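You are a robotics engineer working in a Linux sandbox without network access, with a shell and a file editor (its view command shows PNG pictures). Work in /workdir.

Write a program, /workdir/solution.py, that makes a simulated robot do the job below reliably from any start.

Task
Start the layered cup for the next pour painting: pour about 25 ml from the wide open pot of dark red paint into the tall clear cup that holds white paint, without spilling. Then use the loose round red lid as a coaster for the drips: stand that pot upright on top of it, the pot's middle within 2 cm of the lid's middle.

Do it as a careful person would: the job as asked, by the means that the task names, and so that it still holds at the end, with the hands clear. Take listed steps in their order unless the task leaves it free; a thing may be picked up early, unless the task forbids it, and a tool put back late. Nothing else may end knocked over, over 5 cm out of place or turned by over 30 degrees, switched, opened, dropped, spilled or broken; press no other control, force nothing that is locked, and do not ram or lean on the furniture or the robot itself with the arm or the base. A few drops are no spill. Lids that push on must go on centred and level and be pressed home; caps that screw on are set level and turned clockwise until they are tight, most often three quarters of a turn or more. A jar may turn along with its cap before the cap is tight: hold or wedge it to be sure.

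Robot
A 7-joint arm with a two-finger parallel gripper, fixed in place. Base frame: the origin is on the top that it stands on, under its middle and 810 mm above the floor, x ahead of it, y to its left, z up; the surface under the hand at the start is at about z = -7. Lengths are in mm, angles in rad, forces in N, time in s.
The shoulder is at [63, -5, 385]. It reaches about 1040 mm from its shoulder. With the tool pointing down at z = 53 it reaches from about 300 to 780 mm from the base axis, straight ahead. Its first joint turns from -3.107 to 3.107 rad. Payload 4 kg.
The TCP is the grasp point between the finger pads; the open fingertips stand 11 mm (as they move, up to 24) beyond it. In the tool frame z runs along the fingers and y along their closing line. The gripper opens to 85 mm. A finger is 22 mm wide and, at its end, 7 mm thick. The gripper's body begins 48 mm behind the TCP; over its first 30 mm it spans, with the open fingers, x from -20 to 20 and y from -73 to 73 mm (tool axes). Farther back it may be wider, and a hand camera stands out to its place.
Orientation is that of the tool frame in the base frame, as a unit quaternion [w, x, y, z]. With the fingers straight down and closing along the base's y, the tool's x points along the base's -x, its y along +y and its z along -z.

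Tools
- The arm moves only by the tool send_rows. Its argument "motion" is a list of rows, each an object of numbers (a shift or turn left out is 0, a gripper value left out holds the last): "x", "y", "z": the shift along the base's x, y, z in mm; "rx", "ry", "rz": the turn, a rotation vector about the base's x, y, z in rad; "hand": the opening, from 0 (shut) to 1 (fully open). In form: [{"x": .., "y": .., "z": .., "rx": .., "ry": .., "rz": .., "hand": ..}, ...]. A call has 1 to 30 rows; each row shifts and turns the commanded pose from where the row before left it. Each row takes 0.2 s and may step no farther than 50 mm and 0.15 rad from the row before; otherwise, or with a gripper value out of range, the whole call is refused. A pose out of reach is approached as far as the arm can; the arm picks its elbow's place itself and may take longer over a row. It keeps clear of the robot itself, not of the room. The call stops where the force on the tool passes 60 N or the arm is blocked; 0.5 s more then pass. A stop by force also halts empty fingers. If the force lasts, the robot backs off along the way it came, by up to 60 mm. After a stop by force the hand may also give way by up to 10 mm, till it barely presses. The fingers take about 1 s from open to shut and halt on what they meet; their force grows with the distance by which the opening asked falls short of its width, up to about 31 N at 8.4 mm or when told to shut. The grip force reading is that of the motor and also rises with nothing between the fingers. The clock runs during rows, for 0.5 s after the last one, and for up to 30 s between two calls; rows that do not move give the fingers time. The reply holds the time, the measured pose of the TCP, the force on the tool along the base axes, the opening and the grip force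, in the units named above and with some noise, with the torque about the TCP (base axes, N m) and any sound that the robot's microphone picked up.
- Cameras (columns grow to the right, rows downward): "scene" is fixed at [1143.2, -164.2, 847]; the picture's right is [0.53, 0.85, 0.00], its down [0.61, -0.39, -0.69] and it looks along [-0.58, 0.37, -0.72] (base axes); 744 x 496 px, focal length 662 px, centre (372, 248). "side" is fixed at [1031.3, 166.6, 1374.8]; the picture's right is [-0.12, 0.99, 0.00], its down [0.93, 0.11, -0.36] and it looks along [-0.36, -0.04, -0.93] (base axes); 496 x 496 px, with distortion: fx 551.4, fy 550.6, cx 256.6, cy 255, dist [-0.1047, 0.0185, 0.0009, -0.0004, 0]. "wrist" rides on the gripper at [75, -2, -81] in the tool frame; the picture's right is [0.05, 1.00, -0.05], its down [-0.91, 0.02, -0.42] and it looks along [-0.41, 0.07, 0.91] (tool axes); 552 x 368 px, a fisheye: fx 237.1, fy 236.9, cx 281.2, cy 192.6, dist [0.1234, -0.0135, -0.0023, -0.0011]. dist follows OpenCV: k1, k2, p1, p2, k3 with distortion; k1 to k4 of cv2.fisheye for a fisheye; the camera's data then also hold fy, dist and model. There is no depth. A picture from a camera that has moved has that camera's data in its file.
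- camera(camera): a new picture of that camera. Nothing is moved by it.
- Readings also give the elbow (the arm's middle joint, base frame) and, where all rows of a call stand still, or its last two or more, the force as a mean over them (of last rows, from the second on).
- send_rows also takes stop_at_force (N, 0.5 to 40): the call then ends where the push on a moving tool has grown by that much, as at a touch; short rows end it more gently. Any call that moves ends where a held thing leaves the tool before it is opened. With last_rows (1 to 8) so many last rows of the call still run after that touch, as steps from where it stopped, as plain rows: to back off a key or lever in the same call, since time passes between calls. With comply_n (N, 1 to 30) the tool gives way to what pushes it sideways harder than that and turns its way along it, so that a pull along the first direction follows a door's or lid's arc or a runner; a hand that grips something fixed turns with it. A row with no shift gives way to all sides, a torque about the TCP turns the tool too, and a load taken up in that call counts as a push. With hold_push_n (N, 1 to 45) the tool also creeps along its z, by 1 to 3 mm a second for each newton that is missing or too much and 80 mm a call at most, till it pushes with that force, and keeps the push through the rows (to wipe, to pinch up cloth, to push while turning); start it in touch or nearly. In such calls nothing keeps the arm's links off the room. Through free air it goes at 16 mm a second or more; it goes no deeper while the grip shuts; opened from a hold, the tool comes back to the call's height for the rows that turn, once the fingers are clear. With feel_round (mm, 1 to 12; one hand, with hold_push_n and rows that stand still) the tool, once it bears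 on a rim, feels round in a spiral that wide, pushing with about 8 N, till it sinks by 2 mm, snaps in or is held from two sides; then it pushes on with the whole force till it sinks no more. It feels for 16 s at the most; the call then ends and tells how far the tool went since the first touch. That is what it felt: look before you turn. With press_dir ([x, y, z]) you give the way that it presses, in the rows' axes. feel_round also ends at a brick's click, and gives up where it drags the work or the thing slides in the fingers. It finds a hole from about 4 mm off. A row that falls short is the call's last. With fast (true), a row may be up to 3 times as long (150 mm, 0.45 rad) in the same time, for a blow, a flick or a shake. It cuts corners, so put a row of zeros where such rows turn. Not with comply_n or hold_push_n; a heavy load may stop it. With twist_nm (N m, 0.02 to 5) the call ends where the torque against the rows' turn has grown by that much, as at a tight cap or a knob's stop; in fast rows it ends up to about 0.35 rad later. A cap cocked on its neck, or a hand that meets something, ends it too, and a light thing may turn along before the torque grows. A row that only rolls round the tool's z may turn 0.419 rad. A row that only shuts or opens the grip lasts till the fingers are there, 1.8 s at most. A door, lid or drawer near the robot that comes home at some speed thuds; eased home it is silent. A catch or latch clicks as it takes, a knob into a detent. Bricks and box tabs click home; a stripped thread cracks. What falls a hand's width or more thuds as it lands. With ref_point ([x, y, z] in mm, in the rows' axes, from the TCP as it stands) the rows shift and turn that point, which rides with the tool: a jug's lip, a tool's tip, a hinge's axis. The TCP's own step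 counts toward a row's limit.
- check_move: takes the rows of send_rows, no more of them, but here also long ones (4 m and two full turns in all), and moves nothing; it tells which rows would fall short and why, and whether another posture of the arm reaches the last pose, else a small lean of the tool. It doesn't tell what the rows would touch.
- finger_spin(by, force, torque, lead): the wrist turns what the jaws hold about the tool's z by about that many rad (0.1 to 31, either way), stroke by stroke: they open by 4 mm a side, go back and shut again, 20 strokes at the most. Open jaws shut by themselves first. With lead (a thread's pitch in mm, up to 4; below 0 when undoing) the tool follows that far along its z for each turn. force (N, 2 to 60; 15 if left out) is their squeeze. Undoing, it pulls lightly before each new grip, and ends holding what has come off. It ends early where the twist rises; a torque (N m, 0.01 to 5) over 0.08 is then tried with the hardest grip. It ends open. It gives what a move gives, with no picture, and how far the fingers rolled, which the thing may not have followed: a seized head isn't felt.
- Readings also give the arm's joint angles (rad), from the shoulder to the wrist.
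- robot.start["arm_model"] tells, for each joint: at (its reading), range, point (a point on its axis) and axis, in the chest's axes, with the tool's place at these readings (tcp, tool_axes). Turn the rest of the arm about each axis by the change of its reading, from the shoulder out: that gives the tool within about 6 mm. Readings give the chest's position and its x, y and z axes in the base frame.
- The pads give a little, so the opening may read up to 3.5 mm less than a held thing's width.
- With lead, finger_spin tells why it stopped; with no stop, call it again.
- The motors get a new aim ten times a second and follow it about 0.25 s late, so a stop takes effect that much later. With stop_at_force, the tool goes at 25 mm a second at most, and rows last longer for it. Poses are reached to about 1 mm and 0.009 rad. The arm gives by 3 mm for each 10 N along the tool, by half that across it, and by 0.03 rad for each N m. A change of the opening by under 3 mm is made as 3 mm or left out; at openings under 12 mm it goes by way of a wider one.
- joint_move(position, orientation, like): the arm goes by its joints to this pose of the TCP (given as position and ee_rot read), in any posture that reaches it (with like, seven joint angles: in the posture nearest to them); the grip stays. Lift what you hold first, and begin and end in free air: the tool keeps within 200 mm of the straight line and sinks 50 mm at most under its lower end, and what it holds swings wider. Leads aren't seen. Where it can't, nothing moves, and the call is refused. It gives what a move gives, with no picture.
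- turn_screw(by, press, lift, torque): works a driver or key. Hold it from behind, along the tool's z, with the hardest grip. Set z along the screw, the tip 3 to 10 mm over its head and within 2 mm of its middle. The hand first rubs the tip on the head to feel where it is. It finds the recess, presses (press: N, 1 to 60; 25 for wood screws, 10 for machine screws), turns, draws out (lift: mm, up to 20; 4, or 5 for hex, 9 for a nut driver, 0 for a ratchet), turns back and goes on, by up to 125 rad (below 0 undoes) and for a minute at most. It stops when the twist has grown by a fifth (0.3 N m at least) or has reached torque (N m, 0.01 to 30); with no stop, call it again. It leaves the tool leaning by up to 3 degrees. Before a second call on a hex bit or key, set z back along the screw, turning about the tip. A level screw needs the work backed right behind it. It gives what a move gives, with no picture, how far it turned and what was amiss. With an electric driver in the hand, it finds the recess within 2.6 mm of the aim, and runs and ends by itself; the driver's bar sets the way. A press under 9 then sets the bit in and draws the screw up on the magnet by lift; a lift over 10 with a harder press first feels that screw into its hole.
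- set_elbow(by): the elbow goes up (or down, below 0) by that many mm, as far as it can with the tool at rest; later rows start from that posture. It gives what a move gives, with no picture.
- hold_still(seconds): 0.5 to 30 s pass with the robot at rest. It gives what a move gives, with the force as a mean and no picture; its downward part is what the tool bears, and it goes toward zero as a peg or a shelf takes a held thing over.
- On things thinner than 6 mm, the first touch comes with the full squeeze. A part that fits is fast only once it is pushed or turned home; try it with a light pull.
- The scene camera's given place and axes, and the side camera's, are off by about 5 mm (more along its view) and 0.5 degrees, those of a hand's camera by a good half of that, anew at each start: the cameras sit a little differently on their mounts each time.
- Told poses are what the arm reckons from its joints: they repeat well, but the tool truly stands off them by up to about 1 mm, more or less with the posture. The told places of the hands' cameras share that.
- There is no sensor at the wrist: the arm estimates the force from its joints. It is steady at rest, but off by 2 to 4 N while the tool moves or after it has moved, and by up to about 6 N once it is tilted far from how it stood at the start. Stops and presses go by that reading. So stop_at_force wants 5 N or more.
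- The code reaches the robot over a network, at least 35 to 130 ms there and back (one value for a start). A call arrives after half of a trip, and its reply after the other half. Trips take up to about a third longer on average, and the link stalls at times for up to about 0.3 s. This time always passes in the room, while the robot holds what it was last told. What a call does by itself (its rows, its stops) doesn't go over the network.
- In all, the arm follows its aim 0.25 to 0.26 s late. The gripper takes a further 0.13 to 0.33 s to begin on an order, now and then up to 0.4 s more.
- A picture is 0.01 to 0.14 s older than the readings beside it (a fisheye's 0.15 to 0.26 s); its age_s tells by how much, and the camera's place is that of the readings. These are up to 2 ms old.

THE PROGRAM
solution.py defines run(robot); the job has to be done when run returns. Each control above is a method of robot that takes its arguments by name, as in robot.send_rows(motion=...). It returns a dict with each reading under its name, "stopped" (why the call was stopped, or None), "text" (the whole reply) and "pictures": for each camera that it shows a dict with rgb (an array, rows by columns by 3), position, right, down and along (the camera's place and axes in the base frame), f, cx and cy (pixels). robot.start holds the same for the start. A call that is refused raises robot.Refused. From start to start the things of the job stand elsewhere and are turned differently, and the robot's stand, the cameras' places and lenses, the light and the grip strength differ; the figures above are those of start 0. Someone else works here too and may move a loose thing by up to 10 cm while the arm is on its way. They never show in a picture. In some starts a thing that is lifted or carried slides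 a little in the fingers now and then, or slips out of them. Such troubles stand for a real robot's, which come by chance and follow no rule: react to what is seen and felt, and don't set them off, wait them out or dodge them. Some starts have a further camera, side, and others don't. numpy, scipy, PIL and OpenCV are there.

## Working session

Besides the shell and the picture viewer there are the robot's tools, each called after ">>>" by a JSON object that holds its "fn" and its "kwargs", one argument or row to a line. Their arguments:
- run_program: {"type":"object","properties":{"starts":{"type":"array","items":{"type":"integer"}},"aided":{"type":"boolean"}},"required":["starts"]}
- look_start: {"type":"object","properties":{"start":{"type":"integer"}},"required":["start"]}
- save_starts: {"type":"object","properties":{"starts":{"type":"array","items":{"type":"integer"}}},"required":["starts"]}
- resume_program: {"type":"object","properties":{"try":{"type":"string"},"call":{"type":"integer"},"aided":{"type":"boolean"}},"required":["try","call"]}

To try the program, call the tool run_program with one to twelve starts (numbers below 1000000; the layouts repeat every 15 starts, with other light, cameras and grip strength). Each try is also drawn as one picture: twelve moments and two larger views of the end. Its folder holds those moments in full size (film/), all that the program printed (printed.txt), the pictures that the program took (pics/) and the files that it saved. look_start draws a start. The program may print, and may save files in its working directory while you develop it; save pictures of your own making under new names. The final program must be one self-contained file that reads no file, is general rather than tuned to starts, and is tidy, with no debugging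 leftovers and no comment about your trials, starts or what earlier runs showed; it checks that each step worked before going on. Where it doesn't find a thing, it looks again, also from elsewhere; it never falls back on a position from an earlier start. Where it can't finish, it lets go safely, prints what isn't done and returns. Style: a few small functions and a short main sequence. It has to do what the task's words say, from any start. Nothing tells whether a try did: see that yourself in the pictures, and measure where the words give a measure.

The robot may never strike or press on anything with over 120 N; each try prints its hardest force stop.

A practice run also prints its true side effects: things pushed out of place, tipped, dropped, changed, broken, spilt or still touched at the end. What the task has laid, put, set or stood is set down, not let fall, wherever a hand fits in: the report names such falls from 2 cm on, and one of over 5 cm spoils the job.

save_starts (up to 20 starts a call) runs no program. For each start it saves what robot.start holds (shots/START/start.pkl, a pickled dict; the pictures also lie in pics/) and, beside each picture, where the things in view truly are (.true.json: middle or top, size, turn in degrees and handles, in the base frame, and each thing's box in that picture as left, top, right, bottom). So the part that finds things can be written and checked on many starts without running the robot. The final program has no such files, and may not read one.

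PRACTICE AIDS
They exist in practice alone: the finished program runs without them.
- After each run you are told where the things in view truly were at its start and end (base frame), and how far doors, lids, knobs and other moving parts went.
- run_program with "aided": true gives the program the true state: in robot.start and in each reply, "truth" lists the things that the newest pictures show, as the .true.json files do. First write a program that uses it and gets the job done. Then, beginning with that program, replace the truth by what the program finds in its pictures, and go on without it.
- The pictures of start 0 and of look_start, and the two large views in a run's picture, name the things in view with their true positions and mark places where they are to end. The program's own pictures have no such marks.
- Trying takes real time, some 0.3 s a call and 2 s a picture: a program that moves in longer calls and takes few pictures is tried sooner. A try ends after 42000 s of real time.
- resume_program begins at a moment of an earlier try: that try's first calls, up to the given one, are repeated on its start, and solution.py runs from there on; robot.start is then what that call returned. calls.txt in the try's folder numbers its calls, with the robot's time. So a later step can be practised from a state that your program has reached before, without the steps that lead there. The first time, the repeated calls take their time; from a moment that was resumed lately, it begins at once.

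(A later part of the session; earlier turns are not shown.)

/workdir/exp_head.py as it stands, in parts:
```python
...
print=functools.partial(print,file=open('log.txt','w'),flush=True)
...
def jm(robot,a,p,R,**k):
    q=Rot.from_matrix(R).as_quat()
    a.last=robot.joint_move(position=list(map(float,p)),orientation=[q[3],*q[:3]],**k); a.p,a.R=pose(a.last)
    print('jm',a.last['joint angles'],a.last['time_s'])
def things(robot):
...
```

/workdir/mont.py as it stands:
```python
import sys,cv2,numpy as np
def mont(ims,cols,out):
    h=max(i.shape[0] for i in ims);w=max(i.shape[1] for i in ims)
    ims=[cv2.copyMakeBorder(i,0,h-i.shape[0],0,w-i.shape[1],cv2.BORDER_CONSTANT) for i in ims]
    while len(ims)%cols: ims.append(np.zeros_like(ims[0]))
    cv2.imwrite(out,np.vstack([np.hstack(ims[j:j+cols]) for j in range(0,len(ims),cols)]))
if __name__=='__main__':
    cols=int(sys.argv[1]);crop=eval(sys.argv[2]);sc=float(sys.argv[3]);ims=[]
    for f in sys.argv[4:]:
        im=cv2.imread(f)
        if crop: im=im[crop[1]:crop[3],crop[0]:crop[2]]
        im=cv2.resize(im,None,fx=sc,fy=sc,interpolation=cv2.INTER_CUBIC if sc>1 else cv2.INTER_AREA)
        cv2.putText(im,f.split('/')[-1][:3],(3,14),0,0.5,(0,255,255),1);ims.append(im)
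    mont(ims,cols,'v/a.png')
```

```bash
cd /workdir; head -2 runs/005_start0/log.txt | cut -c1-1500;  python3 mont.py 3 "(130,30,430,310)" 1.6 $(ls runs/005_start0/pics/*wrist.png | tail -n +2)
```

```text
{'stopped': None, 'text': 'would fall short: row 2, 3 (row 2: joint 4 at its end (1 is at the shoulder); short by 342.0 mm and 0.0 rad; no clear posture reaches the last pose from here)', 'would fall short': 'row 2, 3 (row 2: joint 4 at its end (1 is at the shoulder); short by 342.0 mm and 0.0 rad; no clear posture reaches the last pose from here)', 'truth': [{'name': 'crimson paint pot', 'centre': [709.0, -25.0, 11.0], 'size': [64.0, 62.0, 42.0], 'yaw': -7.0, 'tilt': 0, 'foot_top_z': [-10.0, 32.0]}, {'name': 'white paint cup', 'centre': [903.0, 205.0, 40.0], 'size': [84.0, 82.0, 100.0], 'yaw': 23.0, 'tilt': 0, 'foot_top_z': [-10.0, 90.0]}, {'name': 'crimson paint lid', 'centre': [370.0, 92.0, -4.0], 'size': [71.0, 71.0, 11.0], 'yaw': -20.0, 'tilt': 0, 'foot_top_z': [-10.0, 1.0]}, {'name': 'blower switch', 'centre': [302.0, 314.0, 47.0], 'handles': [[295.0, 309.0, 46.0]], 'moves': 'turns', 'axis': [0.0, 0.0, 1.0], 'pivot': [304.0, 312.0, 46.0], 'now': 8.0, 'shut_open': [8.0, -8.0]}, {'name': 'battery pack', 'centre': [321.0, 232.0, 22.0], 'size': [42.0, 18.0, 42.0], 'yaw': 21.0, 'tilt': 0, 'foot_top_z': [1.0, 43.0]}, {'name': 'mini blower', 'centre': [343.0, 283.0, 24.0], 'size': [173.0, 98.0, 61.0], 'yaw': 21.0, 'tilt': 0, 'foot_top_z': [-7.0, 54.0]}, {'name': 'wet painted panel', 'centre': [334.0, 463.0, 7.0], 'size': [254.0, 254.0, 28.0], 'yaw': -29.0, 'tilt': 0, 'foot_top_z': [-7.0, 21.0]}], 'pictures': {}}
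{'stopped': None, 'text': 'every row is in reach', 'every row is in reach': '', 'truth': [{'name': 'crimson paint pot', 'centre': [709.0, -25.0, 11.0], 'size': [64.0, 62.0, 42.0], 'yaw': -7.0, 'tilt': 0, 'foot_top_z': [-10.0, 32.0]}, {'name': 'white paint cup', 'centre': [903.0, 205.0, 40.0], 'size': [84.0, 82.0, 100.0], 'yaw': 23.0, 'tilt': 0, 'foot_top_z': [-10.0, 90.0]}, {'name': 'crimson paint lid', 'centre': [370.0, 92.0, -4.0], 'size': [71.0, 71.0, 11.0], 'yaw': -20.0, 'tilt': 0, 'foot_top_z': [-10.0, 1.0]}, {'name': 'blower switch', 'centre': [302.0, 314.0, 47.0], 'handles': [[295.0, 309.0, 46.0]], 'moves': 'turns', 'axis': [0.0, 0.0, 1.0], 'pivot': [304.0, 312.0, 46.0], 'now': 8.0, 'shut_open': [8.0, -8.0]}, {'name': 'battery pack', 'centre': [321.0, 232.0, 22.0], 'size': [42.0, 18.0, 42.0], 'yaw': 21.0, 'tilt': 0, 'foot_top_z': [1.0, 43.0]}, {'name': 'mini blower', 'centre': [343.0, 283.0, 24.0], 'size': [173.0, 98.0, 61.0], 'yaw': 21.0, 'tilt': 0, 'foot_top_z': [-7.0, 54.0]}, {'name': 'wet painted panel', 'centre': [334.0, 463.0, 7.0], 'size': [254.0, 254.0, 28.0], 'yaw': -29.0, 'tilt': 0, 'foot_top_z': [-7.0, 21.0]}], 'pictures': {}}
```

View /workdir/v/a.png

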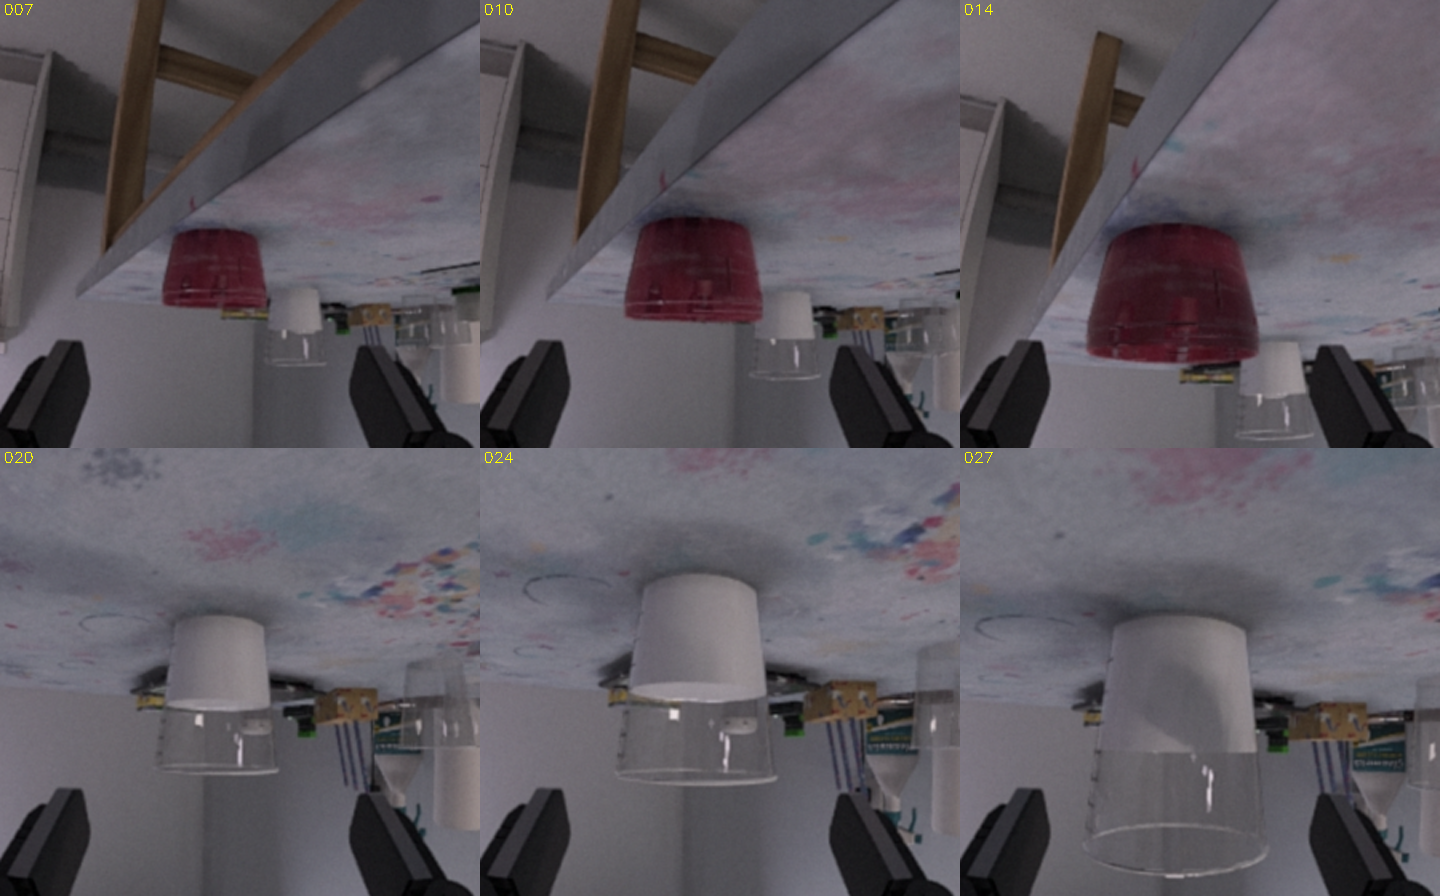

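```bash
cd /workdir; cat > cam.py <<'E'
import numpy as np, cv2, pickle
from scipy.ndimage import map_coordinates
from scipy.spatial.transform import Rotation as Rot
np.set_printoptions(precision=2,suppress=True,linewidth=200)
def project(pic,P):
    d=np.asarray(P,float)-pic['position']
    x,y,z=d@pic['right'],d@pic['down'],d@pic['along']
    k=pic.get('dist')
    if pic.get('model')=='fisheye':
        r=np.hypot(x,y)+1e-9;t=np.arctan2(r,z)
        s=t*(1+k[0]*t**2+k[1]*t**4+k[2]*t**6+k[3]*t**8)/r;x,y=x*s,y*s
    else:
        x,y=x/z,y/z
        if k is not None:
            r2=x*x+y*y;s=1+k[0]*r2+k[1]*r2**2+k[4]*r2**3
            x,y=x*s+2*k[2]*x*y+k[3]*(r2+2*x*x),y*s+k[2]*(r2+2*y*y)+2*k[3]*x*y
    return np.stack([pic['cx']+pic['f']*x,pic['cy']+pic.get('fy',pic['f'])*y],-1)
def warp(pic,P,interp=cv2.INTER_CUBIC):
    uv=project(pic,P).astype(np.float32)
    return cv2.remap(pic['rgb'],uv[...,0],uv[...,1],interp)
def tr(e,n): return next((t for t in e['truth'] if t['name']==n),None)
POT,CUP,LID='crimson paint pot','white paint cup','crimson paint lid'
E
cat > t1.py <<'E'
from cam import *;from mont import mont
L=pickle.load(open('runs/005_start0/log.pkl','rb'));ims=[]
for e in [L[1],L[2],L[4],L[5]]:
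    pot=e['tag']=='pot'
    t=tr(e,POT if pot else CUP);c=np.r_[t['centre'][:2],t['foot_top_z'][0]];pic=e['pic']
    f=c-pic['position'];f[2]=0;d=np.linalg.norm(f);f/=d;s=np.cross(f,[0,0,1])
    k=7 if pot else 6; top=50 if pot else 108
    r,z=np.meshgrid(np.arange(-50*k,50*k)/k,np.arange(top*k,-8*k,-1)/k)
    P=c+(r*np.sqrt(1-(r/d)**2))[...,None]*s-(r*r/d)[...,None]*f+z[...,None]*[0,0,1]
    im=warp(pic,P)[...,::-1];im=(255*(im/190.).clip(0,1)**.8).astype('uint8').copy()
    for rr in range(-50,50,5):
        for zz in range(0,top,10): cv2.circle(im,((rr+50)*k,(top-zz)*k),1 if rr%10 else 2,(0,255,0),-1)
    ims.append(im)
cv2.imwrite('v/a.png',np.vstack([np.hstack(ims[:2]),cv2.copyMakeBorder(np.hstack(ims[2:]),0,0,0,200,0)]))
E
python3 t1.py
```

```text
(no output)
```

View /workdir/v/a.png

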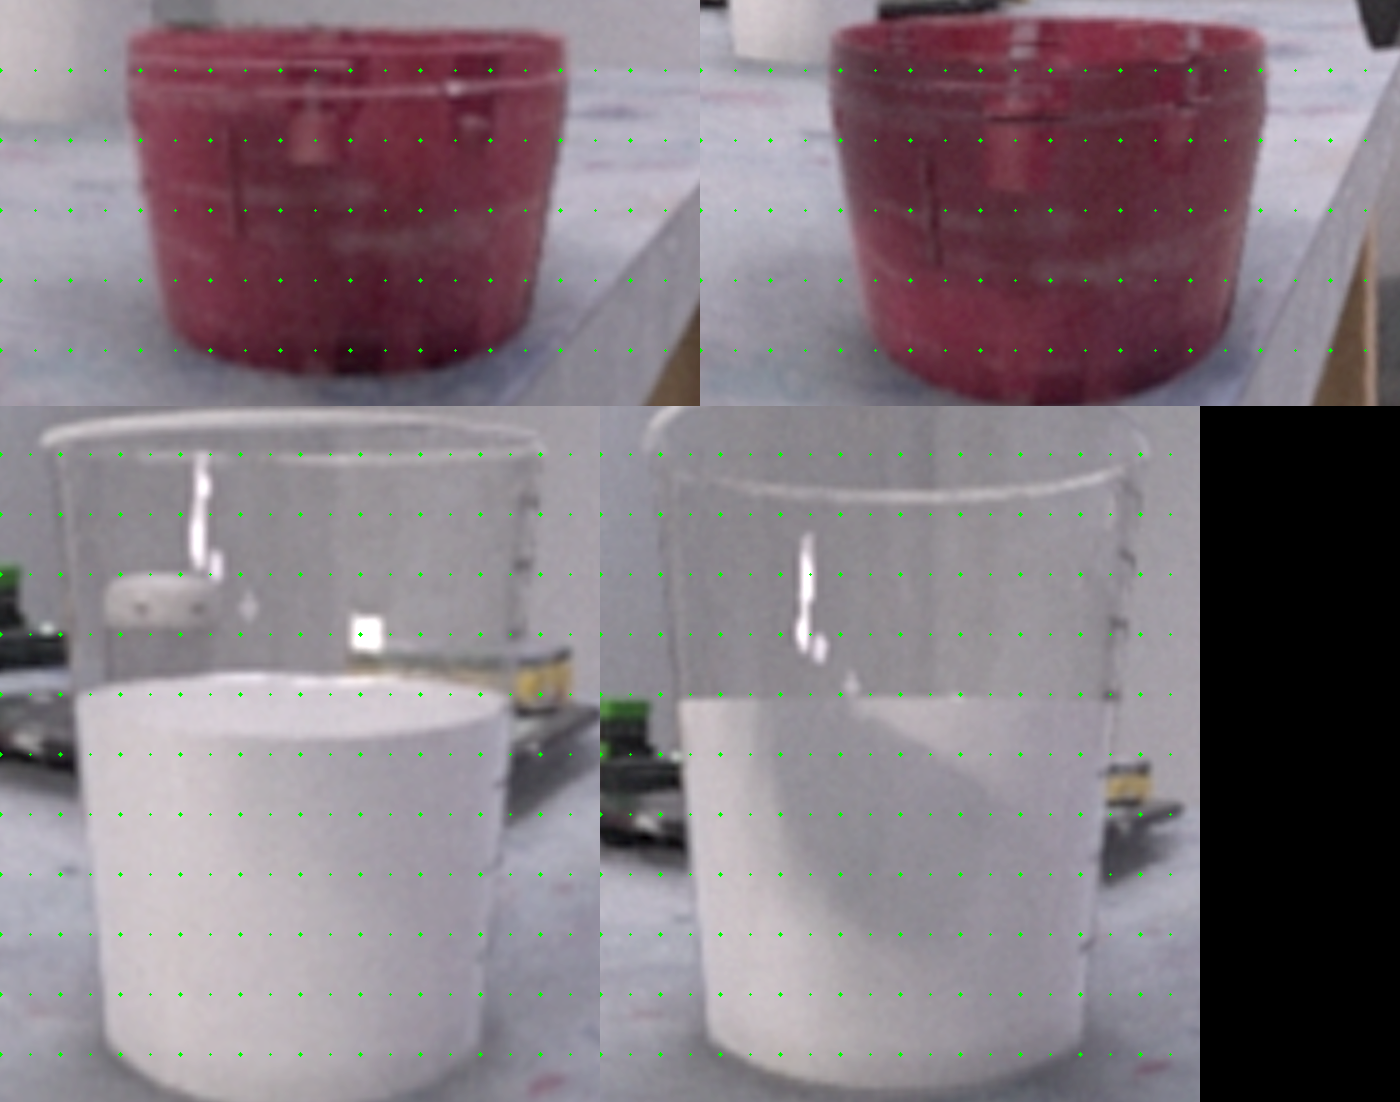

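>>> {"fn": "save_starts", "kwargs": {
  "starts": [20,21,22,23,24,25,26,27,28,29,30,31,32,33,34,35,36,37,38,39]
}}

```text
shots/20: start.pkl, pics/000_scene.true.json, pics/000_wrist.true.json, pics/000_side.true.json
shots/21: start.pkl, pics/000_scene.true.json, pics/000_wrist.true.json, pics/000_side.true.json
shots/22: start.pkl, pics/000_scene.true.json, pics/000_wrist.true.json, pics/000_side.true.json
shots/23: start.pkl, pics/000_scene.true.json, pics/000_wrist.true.json, pics/000_side.true.json
shots/24: start.pkl, pics/000_scene.true.json, pics/000_wrist.true.json, pics/000_side.true.json
shots/25: start.pkl, pics/000_scene.true.json, pics/000_wrist.true.json, pics/000_side.true.json
shots/26: start.pkl, pics/000_scene.true.json, pics/000_wrist.true.json, pics/000_side.true.json
shots/27: start.pkl, pics/000_scene.true.json, pics/000_wrist.true.json, pics/000_side.true.json
shots/28: start.pkl, pics/000_scene.true.json, pics/000_wrist.true.json, pics/000_side.true.json
shots/29: start.pkl, pics/000_scene.true.json, pics/000_wrist.true.json, pics/000_side.true.json
shots/30: start.pkl, pics/000_scene.true.json, pics/000_wrist.true.json, pics/000_side.true.json
shots/31: start.pkl, pics/000_scene.true.json, pics/000_wrist.true.json, pics/000_side.true.json
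shots/32: start.pkl, pics/000_scene.true.json, pics/000_wrist.true.json, pics/000_side.true.json
shots/33: start.pkl, pics/000_scene.true.json, pics/000_wrist.true.json, pics/000_side.true.json
shots/34: start.pkl, pics/000_scene.true.json, pics/000_wrist.true.json, pics/000_side.true.json
shots/35: start.pkl, pics/000_scene.true.json, pics/000_wrist.true.json, pics/000_side.true.json
shots/36: start.pkl, pics/000_scene.true.json, pics/000_wrist.true.json, pics/000_side.true.json
shots/37: start.pkl, pics/000_scene.true.json, pics/000_wrist.true.json, pics/000_side.true.json
shots/38: start.pkl, pics/000_scene.true.json, pics/000_wrist.true.json, pics/000_side.true.json
shots/39: start.pkl, pics/000_scene.true.json, pics/000_wrist.true.json, pics/000_side.true.json
```

>>> {"fn": "save_starts", "kwargs": {
  "starts": [40,41,42,43,44,45,46,47,48,49,50,51,52,53,54,55,56,57,58,59]
}}

```text
shots/40: start.pkl, pics/000_scene.true.json, pics/000_wrist.true.json, pics/000_side.true.json
shots/41: start.pkl, pics/000_scene.true.json, pics/000_wrist.true.json, pics/000_side.true.json
shots/42: start.pkl, pics/000_scene.true.json, pics/000_wrist.true.json, pics/000_side.true.json
shots/43: start.pkl, pics/000_scene.true.json, pics/000_wrist.true.json, pics/000_side.true.json
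shots/44: start.pkl, pics/000_scene.true.json, pics/000_wrist.true.json, pics/000_side.true.json
shots/45: start.pkl, pics/000_scene.true.json, pics/000_wrist.true.json, pics/000_side.true.json
shots/46: start.pkl, pics/000_scene.true.json, pics/000_wrist.true.json, pics/000_side.true.json
shots/47: start.pkl, pics/000_scene.true.json, pics/000_wrist.true.json, pics/000_side.true.json
shots/48: start.pkl, pics/000_scene.true.json, pics/000_wrist.true.json, pics/000_side.true.json
shots/49: start.pkl, pics/000_scene.true.json, pics/000_wrist.true.json, pics/000_side.true.json
shots/50: start.pkl, pics/000_scene.true.json, pics/000_wrist.true.json, pics/000_side.true.json
shots/51: start.pkl, pics/000_scene.true.json, pics/000_wrist.true.json, pics/000_side.true.json
shots/52: start.pkl, pics/000_scene.true.json, pics/000_wrist.true.json, pics/000_side.true.json
shots/53: start.pkl, pics/000_scene.true.json, pics/000_wrist.true.json, pics/000_side.true.json
shots/54: start.pkl, pics/000_scene.true.json, pics/000_wrist.true.json, pics/000_side.true.json
shots/55: start.pkl, pics/000_scene.true.json, pics/000_wrist.true.json, pics/000_side.true.json
shots/56: start.pkl, pics/000_scene.true.json, pics/000_wrist.true.json, pics/000_side.true.json
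shots/57: start.pkl, pics/000_scene.true.json, pics/000_wrist.true.json, pics/000_side.true.json
shots/58: start.pkl, pics/000_scene.true.json, pics/000_wrist.true.json, pics/000_side.true.json
shots/59: start.pkl, pics/000_scene.true.json, pics/000_wrist.true.json, pics/000_side.true.json
```

>>> {"fn": "save_starts", "kwargs": {
  "starts": [1060,1061,1062,1063,1064,1065,1066,1067,1068,1069,1070,1071,1072,1073,1074,1075,1076,1077,1078,1079]
}}

```text
shots/1060: start.pkl, pics/000_scene.true.json, pics/000_wrist.true.json, pics/000_side.true.json
shots/1061: start.pkl, pics/000_scene.true.json, pics/000_wrist.true.json, pics/000_side.true.json
shots/1062: start.pkl, pics/000_scene.true.json, pics/000_wrist.true.json, pics/000_side.true.json
shots/1063: start.pkl, pics/000_scene.true.json, pics/000_wrist.true.json, pics/000_side.true.json
shots/1064: start.pkl, pics/000_scene.true.json, pics/000_wrist.true.json, pics/000_side.true.json
shots/1065: start.pkl, pics/000_scene.true.json, pics/000_wrist.true.json, pics/000_side.true.json
shots/1066: start.pkl, pics/000_scene.true.json, pics/000_wrist.true.json, pics/000_side.true.json
shots/1067: start.pkl, pics/000_scene.true.json, pics/000_wrist.true.json, pics/000_side.true.json
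shots/1068: start.pkl, pics/000_scene.true.json, pics/000_wrist.true.json, pics/000_side.true.json
shots/1069: start.pkl, pics/000_scene.true.json, pics/000_wrist.true.json, pics/000_side.true.json
shots/1070: start.pkl, pics/000_scene.true.json, pics/000_wrist.true.json, pics/000_side.true.json
shots/1071: start.pkl, pics/000_scene.true.json, pics/000_wrist.true.json, pics/000_side.true.json
shots/1072: start.pkl, pics/000_scene.true.json, pics/000_wrist.true.json, pics/000_side.true.json
shots/1073: start.pkl, pics/000_scene.true.json, pics/000_wrist.true.json, pics/000_side.true.json
shots/1074: start.pkl, pics/000_scene.true.json, pics/000_wrist.true.json, pics/000_side.true.json
shots/1075: start.pkl, pics/000_scene.true.json, pics/000_wrist.true.json, pics/000_side.true.json
shots/1076: start.pkl, pics/000_scene.true.json, pics/000_wrist.true.json, pics/000_side.true.json
shots/1077: start.pkl, pics/000_scene.true.json, pics/000_wrist.true.json, pics/000_side.true.json
shots/1078: start.pkl, pics/000_scene.true.json, pics/000_wrist.true.json, pics/000_side.true.json
shots/1079: start.pkl, pics/000_scene.true.json, pics/000_wrist.true.json, pics/000_side.true.json
```

>>> {"fn": "save_starts", "kwargs": {
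  "starts": [500080,500081,500082,500083,500084,500085,500086,500087,500088,500089,500090,500091,500092,500093,500094,500095,500096,500097,500098,500099]
}}

```text
shots/500080: start.pkl, pics/000_scene.true.json, pics/000_wrist.true.json, pics/000_side.true.json
shots/500081: start.pkl, pics/000_scene.true.json, pics/000_wrist.true.json, pics/000_side.true.json
shots/500082: start.pkl, pics/000_scene.true.json, pics/000_wrist.true.json, pics/000_side.true.json
shots/500083: start.pkl, pics/000_scene.true.json, pics/000_wrist.true.json, pics/000_side.true.json
shots/500084: start.pkl, pics/000_scene.true.json, pics/000_wrist.true.json, pics/000_side.true.json
shots/500085: start.pkl, pics/000_scene.true.json, pics/000_wrist.true.json, pics/000_side.true.json
shots/500086: start.pkl, pics/000_scene.true.json, pics/000_wrist.true.json, pics/000_side.true.json
shots/500087: start.pkl, pics/000_scene.true.json, pics/000_wrist.true.json, pics/000_side.true.json
shots/500088: start.pkl, pics/000_scene.true.json, pics/000_wrist.true.json, pics/000_side.true.json
shots/500089: start.pkl, pics/000_scene.true.json, pics/000_wrist.true.json, pics/000_side.true.json
shots/500090: start.pkl, pics/000_scene.true.json, pics/000_wrist.true.json, pics/000_side.true.json
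shots/500091: start.pkl, pics/000_scene.true.json, pics/000_wrist.true.json, pics/000_side.true.json
shots/500092: start.pkl, pics/000_scene.true.json, pics/000_wrist.true.json, pics/000_side.true.json
shots/500093: start.pkl, pics/000_scene.true.json, pics/000_wrist.true.json, pics/000_side.true.json
shots/500094: start.pkl, pics/000_scene.true.json, pics/000_wrist.true.json, pics/000_side.true.json
shots/500095: start.pkl, pics/000_scene.true.json, pics/000_wrist.true.json, pics/000_side.true.json
shots/500096: start.pkl, pics/000_scene.true.json, pics/000_wrist.true.json, pics/000_side.true.json
shots/500097: start.pkl, pics/000_scene.true.json, pics/000_wrist.true.json, pics/000_side.true.json
shots/500098: start.pkl, pics/000_scene.true.json, pics/000_wrist.true.json, pics/000_side.true.json
shots/500099: start.pkl, pics/000_scene.true.json, pics/000_wrist.true.json, pics/000_side.true.json
```

```bash
cd /workdir; cat >> cam.py <<'E'
import glob,json
def shots():
    for i in sorted(int(p.split('/')[1]) for p in glob.glob('shots/*')):
        s=pickle.load(open(f'shots/{i}/start.pkl','rb'));T={}
        for f in glob.glob(f'shots/{i}/pics/*.true.json'):
            for t in json.load(open(f))['things']:
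                T.setdefault(t['name'],t).setdefault('boxes',{})[f.split('_')[-1].split('.')[0]]=t.get('box')
        yield i,s,T
def foot(t): return np.r_[t['centre'][:2],t['foot_top_z'][0]]
E
cat > t2.py <<'E'
from cam import *;from mont import mont
seen={};ims=[]
for i,s,T in shots():
    k=tuple(tuple(T[n]['centre']+T[n]['size']) for n in (POT,CUP,LID))
    if seen.setdefault(i%15,k)!=k: print('differs',i)
    q=np.array(s['joint angles'])
    if q[1]<0 or abs(q[2])>1.2 or abs(q[4])>0.8 or abs(s['ee_rot'][2])<.99: print(i,s['position'],q,s['elbow'])
    pic=s['pictures']['scene'];row=[]
    for n in (POT,LID,CUP):
        uv=project(pic,np.array(T[n]['centre']));sc=pic['f']/((np.array(T[n]['centre'])-pic['position'])@pic['along'])
        if not(15<uv[0]<730 and 15<uv[1]<480): print('edge',i,n,uv)
        w=int(sc*(150 if n==CUP else 110))
        row.append(cv2.resize(cv2.getRectSubPix(pic['rgb'],(w,w),tuple(map(float,uv))),(70,70))[...,::-1])
    im=np.hstack(row).copy();cv2.putText(im,str(i%1000),(1,10),0,.35,(0,255,255));ims.append(im)
mont(ims,7,'v/a.png')
P=np.array([s['position'] for i,s,T in shots()]);print(P.min(0),P.max(0))
E
python3 t2.py
```

```text
16 [458.3, -39.1, 392.7] [ 2.13 -0.85  1.36  1.66  0.83  1.67  2.38] [235.9, -259.0, 665.8]
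differs 35
differs 44
44 [543.2, 20.4, 358.0] [-0.61  0.82 -1.35  1.4   0.8   1.53  2.46] [302.8, -183.0, 676.0]
differs 53
54 [460.0, 12.0, 394.1] [-0.81  0.83 -1.7   1.6   0.82  1.65  2.27] [261.8, -230.1, 674.1]
differs 1070
500091 [474.6, 28.8, 355.3] [-0.74  0.79 -1.53  1.64  0.8   1.49  2.3 ] [268.9, -209.1, 685.0]
differs 500093
differs 500099
500099 [452.6, 38.6, 380.9] [-0.77  0.73 -1.58  1.65  0.74  1.52  2.29] [249.1, -201.0, 702.9]
[  52.4 -441.1  328.5] [547.2 461.  440.1]
```

View /workdir/v/a.png

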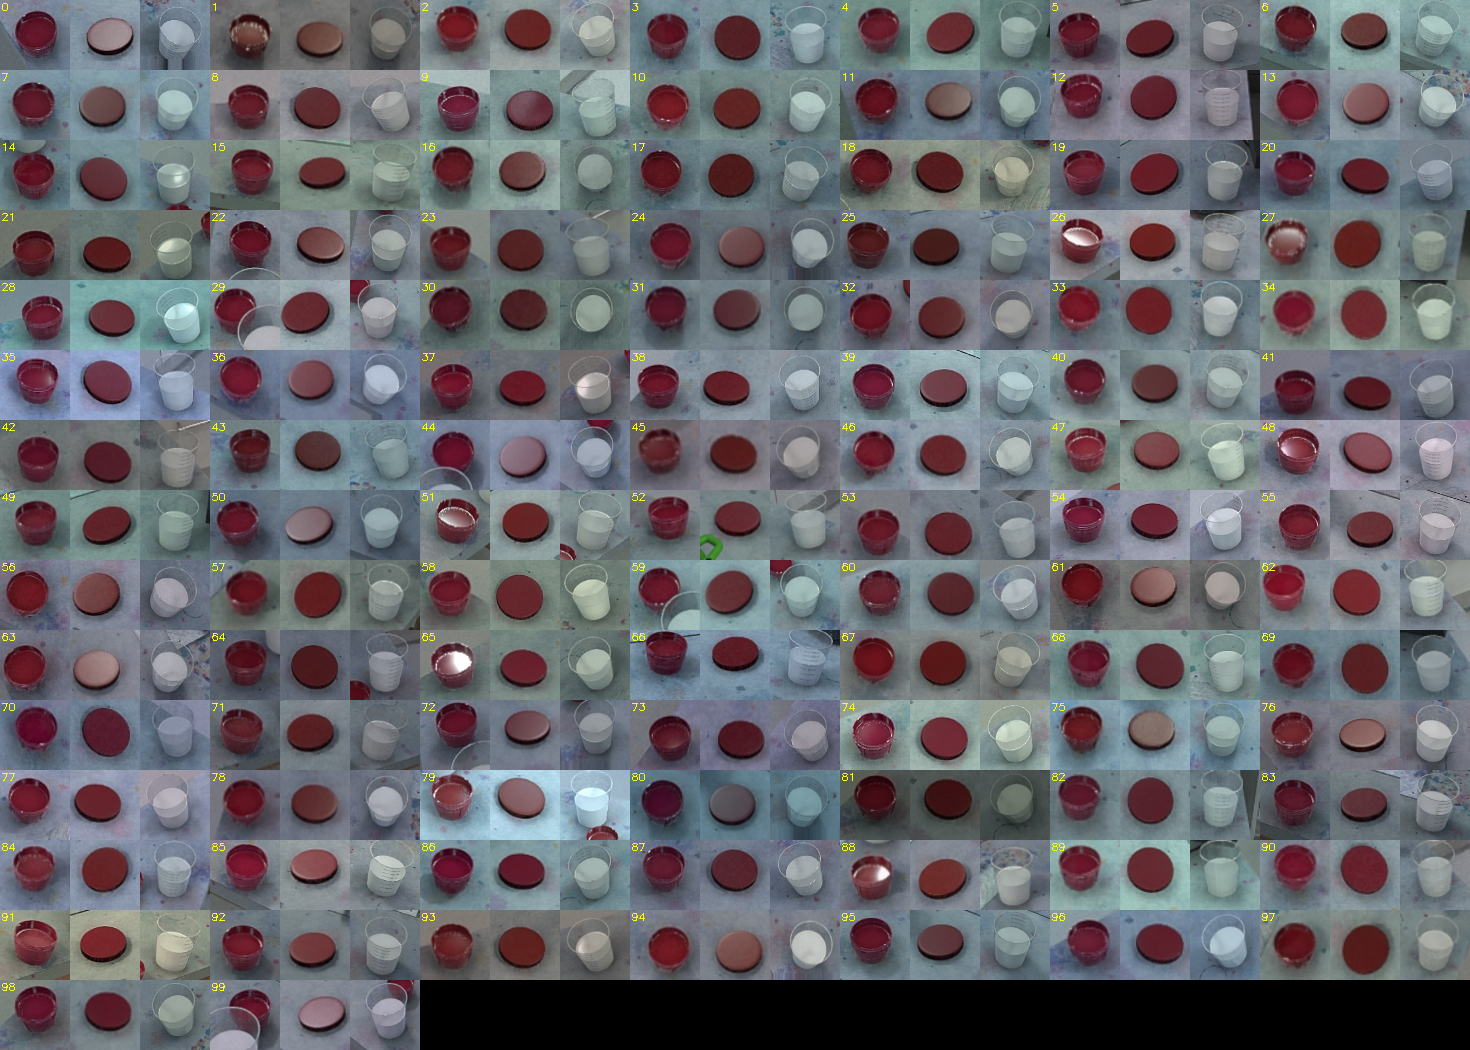

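```bash
cd /workdir; cat > vis.py <<'E'
import cv2
import numpy as np
from scipy import ndimage, optimize
from scipy.spatial.transform import Rotation
from cam import project
UP = np.array([0.0, 0.0, 1.0])
# Outlines as rings of (radius, height above the foot), in mm.
RINGS = {"pot": np.array([[25.5, 0.5], [31.0, 33.0], [31.0, 42.0]]),
         "lid": np.array([[35.0, 0.0], [35.0, 10.5]]),
         "cup": np.array([[31.0, 1.5], [35.7, 55.0]])}
CUP_RIM = np.array([[41.0, 99.5]])

def feature(pic, name):
    rgb = np.log(cv2.GaussianBlur(pic["rgb"].astype(np.float32), (0, 0), 0.7) + 25)
    return rgb.mean(2) if name == "cup" else rgb[..., 0] - rgb[..., 1]

def sample(image, uv):
    return ndimage.map_coordinates(image, [uv[..., 1], uv[..., 0]], order=1, mode="nearest")

def circle(n):
    a = np.arange(n) * 2 * np.pi / n
    return np.c_[np.cos(a), np.sin(a)]

def far_outline(pic, feet, rings, normals):
    """outline points for many feet"""
    best = None
    for radius, height in rings:
        mid = project(pic, feet + height * UP)
        jac = np.stack([project(pic, feet + height * UP + e) - mid for e in np.eye(3)[:2]], -1)
        way = normals @ jac
        way /= np.linalg.norm(way, axis=-1, keepdims=True)
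        pts = mid[:, None] + radius * way @ jac.transpose(0, 2, 1)
        best = pts if best is None else np.where(((pts - best) * normals).sum(-1, keepdims=True) > 0, pts, best)
    return best

GRID = np.stack(np.meshgrid(np.arange(-150, 1100, 3.0), np.arange(-1000, 1000, 3.0), [-6.0], indexing="ij"), -1)[:, :, 0]

def maps(pic, name):
    uv = project(pic, GRID + 20 * UP)
    h, w = pic["rgb"].shape[:2]
    dist = np.hypot(GRID[..., 0] - 60, GRID[..., 1])
    d = GRID - pic["position"]
    seen = (dist > 170) & (dist < 1020) & (uv > 0).all(-1) & (uv < (w, h)).all(-1) & (d @ pic["along"] > 0.45 * np.linalg.norm(d, axis=-1))
    feet = GRID[seen]
    normals = circle(24)
    img = feature(pic, name)
    g = np.stack([ndimage.gaussian_filter(img, 1.0, order=o) for o in ((0, 1), (1, 0))], -1)
    mag = np.linalg.norm(g, axis=-1)
    g /= (mag + 0.02)[..., None]
    def at(im, uv):
        i = np.rint(uv).astype(np.int32)
        return im[i[..., 1].clip(0, h - 1), i[..., 0].clip(0, w - 1)]
    pts = far_outline(pic, feet, RINGS[name], normals)
    edge = -(at(g, pts) * normals).sum(-1).mean(1)
    out = np.zeros(GRID.shape[:2], np.float32); out[seen] = edge
    return out, seen
E
cat > t3.py <<'E'
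from cam import *;from vis import *;import time,sys
from multiprocessing import Pool
def job(a):
    i,s,T=a;out=[]
    for cam,pic in s['pictures'].items():
        for n,N in (('pot',POT),('lid',LID),('cup',CUP)):
            m,seen=maps(pic,n)
            pk=np.argwhere((m==ndimage.maximum_filter(m,17))&(m>.15));pk=pk[np.argsort(-m[tuple(pk.T)])][:12]
            out.append((i,cam,n,[(GRID[tuple(p)],m[tuple(p)]) for p in pk],foot(T[N])))
    return out
if __name__=='__main__':
    t=time.time()
    R=sum(Pool(2).imap(job,shots()),[]);pickle.dump(R,open('peaks.pkl','wb'));print(time.time()-t)
    for cam in ('scene','side','wrist'):
        for n in ('pot','lid','cup'):
            rk=[];er=[];sc=[]
            for i,c,m,pk,f in R:
                if (c,m)!=(cam,n): continue
                d=[np.linalg.norm((p-f)[:2]) for p,_ in pk]
                k=next((k for k,x in enumerate(d) if x<45),12);rk.append(k)
                if k<12: er.append(d[k]);sc.append(pk[k][1])
            print(cam,n,np.bincount(rk),np.percentile(er,[50,90,100]),np.percentile(sc,[0,10,50]))
E
python3 t3.py
```

```text
244.91867971420288
scene pot [98  2] [ 9.06 15.32 27.78] [0.74 0.83 0.87]
scene lid [90 10] [10.   15.67 28.32] [0.76 0.81 0.87]
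scene cup [99  1] [ 8.15 17.87 32.02] [0.61 0.7  0.77]
side pot [93  7] [ 4.06  9.85 13.34] [0.87 0.88 0.9 ]
side lid [94  6] [ 4.74  9.22 16.03] [0.84 0.86 0.89]
side cup [100] [ 4.47  9.28 13.15] [0.73 0.78 0.82]
wrist pot [80 15  1  1  0  1  0  0  0  0  0  0  2] [ 3.61  8.15 17.49] [0.46 0.8  0.86]
wrist lid [66 23  0  0  0  2  0  0  0  1  0  0  8] [ 4.    7.62 12.04] [0.37 0.76 0.87]
wrist cup [72  7  0  1  0  2  0  0  0  1  1  0 16] [ 4.47  8.6  18.44] [0.45 0.59 0.75]
```

```bash
cd /workdir; cat > mot.py <<'E'
import numpy as np
from scipy.spatial.transform import Rotation
UP = np.array([0.0, 0.0, 1.0])
SHOULDER = np.array([60.0, 0.0, 385.0])
WRIST_TO_TCP = 310.0
LEAN = np.radians(25)
GRIP_HEIGHT = 27.0
HAND = np.array([[x, y, z] for xs, ys, zs in [((-12, 12), (-52, 52), (15, -15)), ((-20, 20), (-73, -36, 0, 36, 73), (-35, -60, -80)),
   ((-65, -40), (-25, 0, 25), (-68, -95, -120)), ((55, 80, 105), (-22, 0, 22), (-65, -100))] for x in xs for y in ys for z in zs], float)

class Trouble(Exception):
    pass

def heading(a):
    return np.array([np.cos(a), np.sin(a), 0.0])

def bearing(p):
    return np.arctan2(p[1] - SHOULDER[1], p[0] - SHOULDER[0])

def radius(p):
    return np.hypot(*(p - SHOULDER)[:2])

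def tool_axes(azimuth, lean):
    z = heading(azimuth) * np.sin(lean) - UP * np.cos(lean)
    x = heading(azimuth) * np.cos(lean) + UP * np.sin(lean)
    return np.c_[x, np.cross(z, x), z]

class Arm:
    def __init__(self, robot):
        self.robot, self.state = robot, robot.start
        self.aim = np.r_[0, 0, 0, bearing(self.position) + self.state["joint angles"][6], 0]
        self.resync()
    @property
    def position(self):
        return np.array(self.state["position"], float)
    @property
    def axes(self):
        return Rotation.from_quat(np.roll(self.state["ee_rot"], -1)).as_matrix()
    def resync(self):
        x, y, z = self.axes.T
        azimuth = np.unwrap([self.aim[3], np.arctan2(y[0], -y[1])])[1]
        self.aim, self.aim_axes = np.r_[self.position, azimuth, np.arctan2(x[2], -z[2])], self.axes
    def rows(self, goals, step, turn):
        way = np.array([self.aim, *goals])
        legs = np.diff(way, axis=0)
        knots = np.r_[0, np.cumsum(1e-6 + np.maximum(np.linalg.norm(legs[:, :3], axis=1) / step, np.linalg.norm(legs[:, 3:], axis=1) / turn))]
        count = int(np.ceil(knots[-1])) + 2
        speed = np.minimum(np.minimum(np.arange(count) + 1, count - np.arange(count)), 3)
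        rows, place, axes = [], self.aim[:3], self.aim_axes
        for s in np.cumsum(speed) / speed.sum() * knots[-1]:
            pose = np.array([np.interp(s, knots, c) for c in way.T])
            change = np.r_[pose[:3] - place, Rotation.from_matrix(tool_axes(*pose[3:]) @ axes.T).as_rotvec()]
            rows.append(dict(zip(("x", "y", "z", "rx", "ry", "rz"), change.tolist())))
            place, axes = pose[:3], tool_axes(*pose[3:])
        return rows
    def can(self, *goals):
        r = self.robot.check_move(motion=self.rows(goals, 70, 0.3)[:30])
        if "would fall short" in r: print('   cannot', r['text'])
        return "would fall short" not in r
    def move(self, *goals, step=35.0, turn=0.13, **options):
        rows = self.rows(goals, step, turn)
        for i in range(0, len(rows), 30):
            self.state = self.robot.send_rows(motion=rows[i:i + 30], **options)
            if self.state["stopped"]:
                break
        self.aim, self.aim_axes = np.array(goals[-1]), tool_axes(*goals[-1][3:])
        s = self.state
        print('  move', self.aim.round(2), 'err', (self.position - self.aim[:3]).round(1), s['joint angles'], s['elbow'][2], s['opening'], s['time_s'], s['stopped'] or '')
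        if self.state["stopped"] or np.linalg.norm(self.position - self.aim[:3]) > 5:
            self.resync()
            return False
        return True
    def grip(self, width):
        self.state = self.robot.send_rows(motion=[{"hand": width / 85}, {}])
    def wait(self, seconds):
        self.state = self.robot.hold_still(seconds=seconds)

def azimuths(tcp, cup):
    """Azimuths for the hand at tcp, best first."""
    ranked = []
    for swing in np.radians(np.arange(-150, 151, 15)):
        axes = tool_axes(bearing(tcp) + swing, LEAN)
        points = tcp + HAND @ axes.T - cup
        gap = np.maximum(np.hypot(points[:, 0], points[:, 1]) - 42, points[:, 2] - 100).min()
        span = np.linalg.norm(tcp - WRIST_TO_TCP * axes[:, 2] - SHOULDER)
        cost = abs(swing) + max(0, 30 - gap) / 6 + max(0, 380 - span) / 50
        if gap > 0 and 280 < span < 732:
            ranked.append((cost, bearing(tcp) + swing))
    return [a for _, a in sorted(ranked)]
E
cat > collect.py <<'E'
import pickle,functools
print=functools.partial(print,file=open('log.txt','w'),flush=True)
np.set_printoptions(suppress=True,linewidth=200)
LOG=[]
def snap(a,tag,cam='wrist'):
    if cam=='wrist': a.wait(0.5)
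    r=a.robot.camera(camera=cam)
    LOG.append(dict(tag=tag,cam=cam,pic=r['pictures'][cam],pose=(a.position,a.axes),truth=r.get('truth'),t=a.state['time_s']))
    for t in r['truth']:
        if 'foot_top_z' in t: T[t['name']]=np.r_[t['centre'][:2],t['foot_top_z'][0]]
T={}
N=dict(pot='crimson paint pot',cup='white paint cup',lid='crimson paint lid')
def must(ok):
    if not ok: raise Trouble
def run(robot):
    a=Arm(robot)
    try: job(a)
    except Trouble: print('TROUBLE',a.state['text']); snap(a,'trouble');snap(a,'trouble','scene')
    pickle.dump(LOG,open('log.pkl','wb'))
def job(a):
    for t in a.robot.start['truth']:
        if 'foot_top_z' in t: T[t['name']]=np.r_[t['centre'][:2],t['foot_top_z'][0]]
    for n in ('lid','cup','pot'):
        p=T[N[n]];az=bearing(p);lean=np.interp(radius(p),[450,700],[0,LEAN])
        ax=tool_axes(az,lean);sight=ax@[-.42,0,.91]
        tcp=p+20*UP-270*sight-ax@[78,0,-82]
        for s in (-40,40):
            goal=np.r_[tcp+s*ax[:,1],az,lean]
            must(a.move(*([np.r_[goal[:2],280,goal[3:]]] if a.aim[2]>300 else []),goal));snap(a,'look_'+n)
    g=T[N['pot']]+GRIP_HEIGHT*UP
    az=next(z for z in azimuths(g,T[N['cup']]) if a.can(np.r_[g+120*UP,z,LEAN],np.r_[g,z,LEAN]))
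    print('grasp swing',np.degrees(az-bearing(g)))
    for h in (120,55,0):
        g=T[N['pot']]+GRIP_HEIGHT*UP
        if h<100 and np.linalg.norm(g[:2]-a.aim[:2])>3: print('MOVED',h);must(a.move(np.r_[g[:2],a.aim[2:]]))
        must(a.move(np.r_[g+h*UP,az,LEAN],step=20));snap(a,f'over{h}')
    a.grip(56);snap(a,'gripped');print('grip',a.state['opening'],a.state['grasp_force'])
    must(a.move(np.r_[g+120*UP,az,LEAN],step=15));snap(a,'lifted')
    cup=T[N['cup']];az=bearing(cup);f=heading(az);sg=1 if radius(cup)>540 else -1
    look=lambda z:np.r_[cup+(GRIP_HEIGHT+120)*UP-heading(z)*100,z,LEAN]
    if radius(cup)<=600:
        az=next(z for z in az+np.radians([0,30,-30,50,-50,70,-70,90,-90]) if radius(look(z)[:3]-131*heading(z))>330 and a.can(look(z)));f=heading(az)
    print('pour',sg,np.degrees(az-bearing(cup)))
    must(a.move(look(az),step=22,turn=.1));snap(a,'cup0');snap(a,'cup0','scene')
    lip=tool_axes(az,LEAN).T@(-sg*f*31+(42-GRIP_HEIGHT)*UP)
    def at(deg):
        t=np.radians(deg);cup=T[N['cup']]
        return np.r_[cup-sg*f*10+(114+42*np.cos(t))*UP-tool_axes(az,LEAN+sg*t)@lip,az,LEAN+sg*t]
    for k,deg in enumerate((43,47,51)):
        must(a.move(at(0),at(12),at(25),step=18,turn=.06))
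        if k==0: snap(a,'tilt25')
        must(a.move(at(35),at(deg),turn=.03));a.wait(5.5);snap(a,f'tilt{deg}')
        must(a.move(at(35),at(25),at(12),at(0),turn=.08));a.wait(2)
        must(a.move(look(az),step=18));a.wait(2);snap(a,f'cup{deg}');snap(a,f'cup{deg}','scene')
    g=T[N['lid']]+(11+GRIP_HEIGHT)*UP
    az=next(z for z in azimuths(g,T[N['cup']]) if a.can(np.r_[g+110*UP-50*heading(z),z,LEAN],np.r_[g,z,LEAN]))
    print('place swing',np.degrees(az-bearing(g)))
    must(a.move(np.r_[g+110*UP-50*heading(az),az,LEAN],step=22,turn=.1));snap(a,'lid110')
    g=T[N['lid']]+(11+GRIP_HEIGHT)*UP
    must(a.move(np.r_[g+110*UP,az,LEAN],np.r_[g+15*UP,az,LEAN],step=18));snap(a,'lid15')
    a.move(np.r_[g-8*UP,az,LEAN],step=2,stop_at_force=6);snap(a,'down')
    a.grip(85);snap(a,'open')
    must(a.move(np.r_[g+120*UP,az,LEAN],step=20));snap(a,'end');snap(a,'end','scene')
E
cat mot.py collect.py > solution.py
```

```text
(no output)
```

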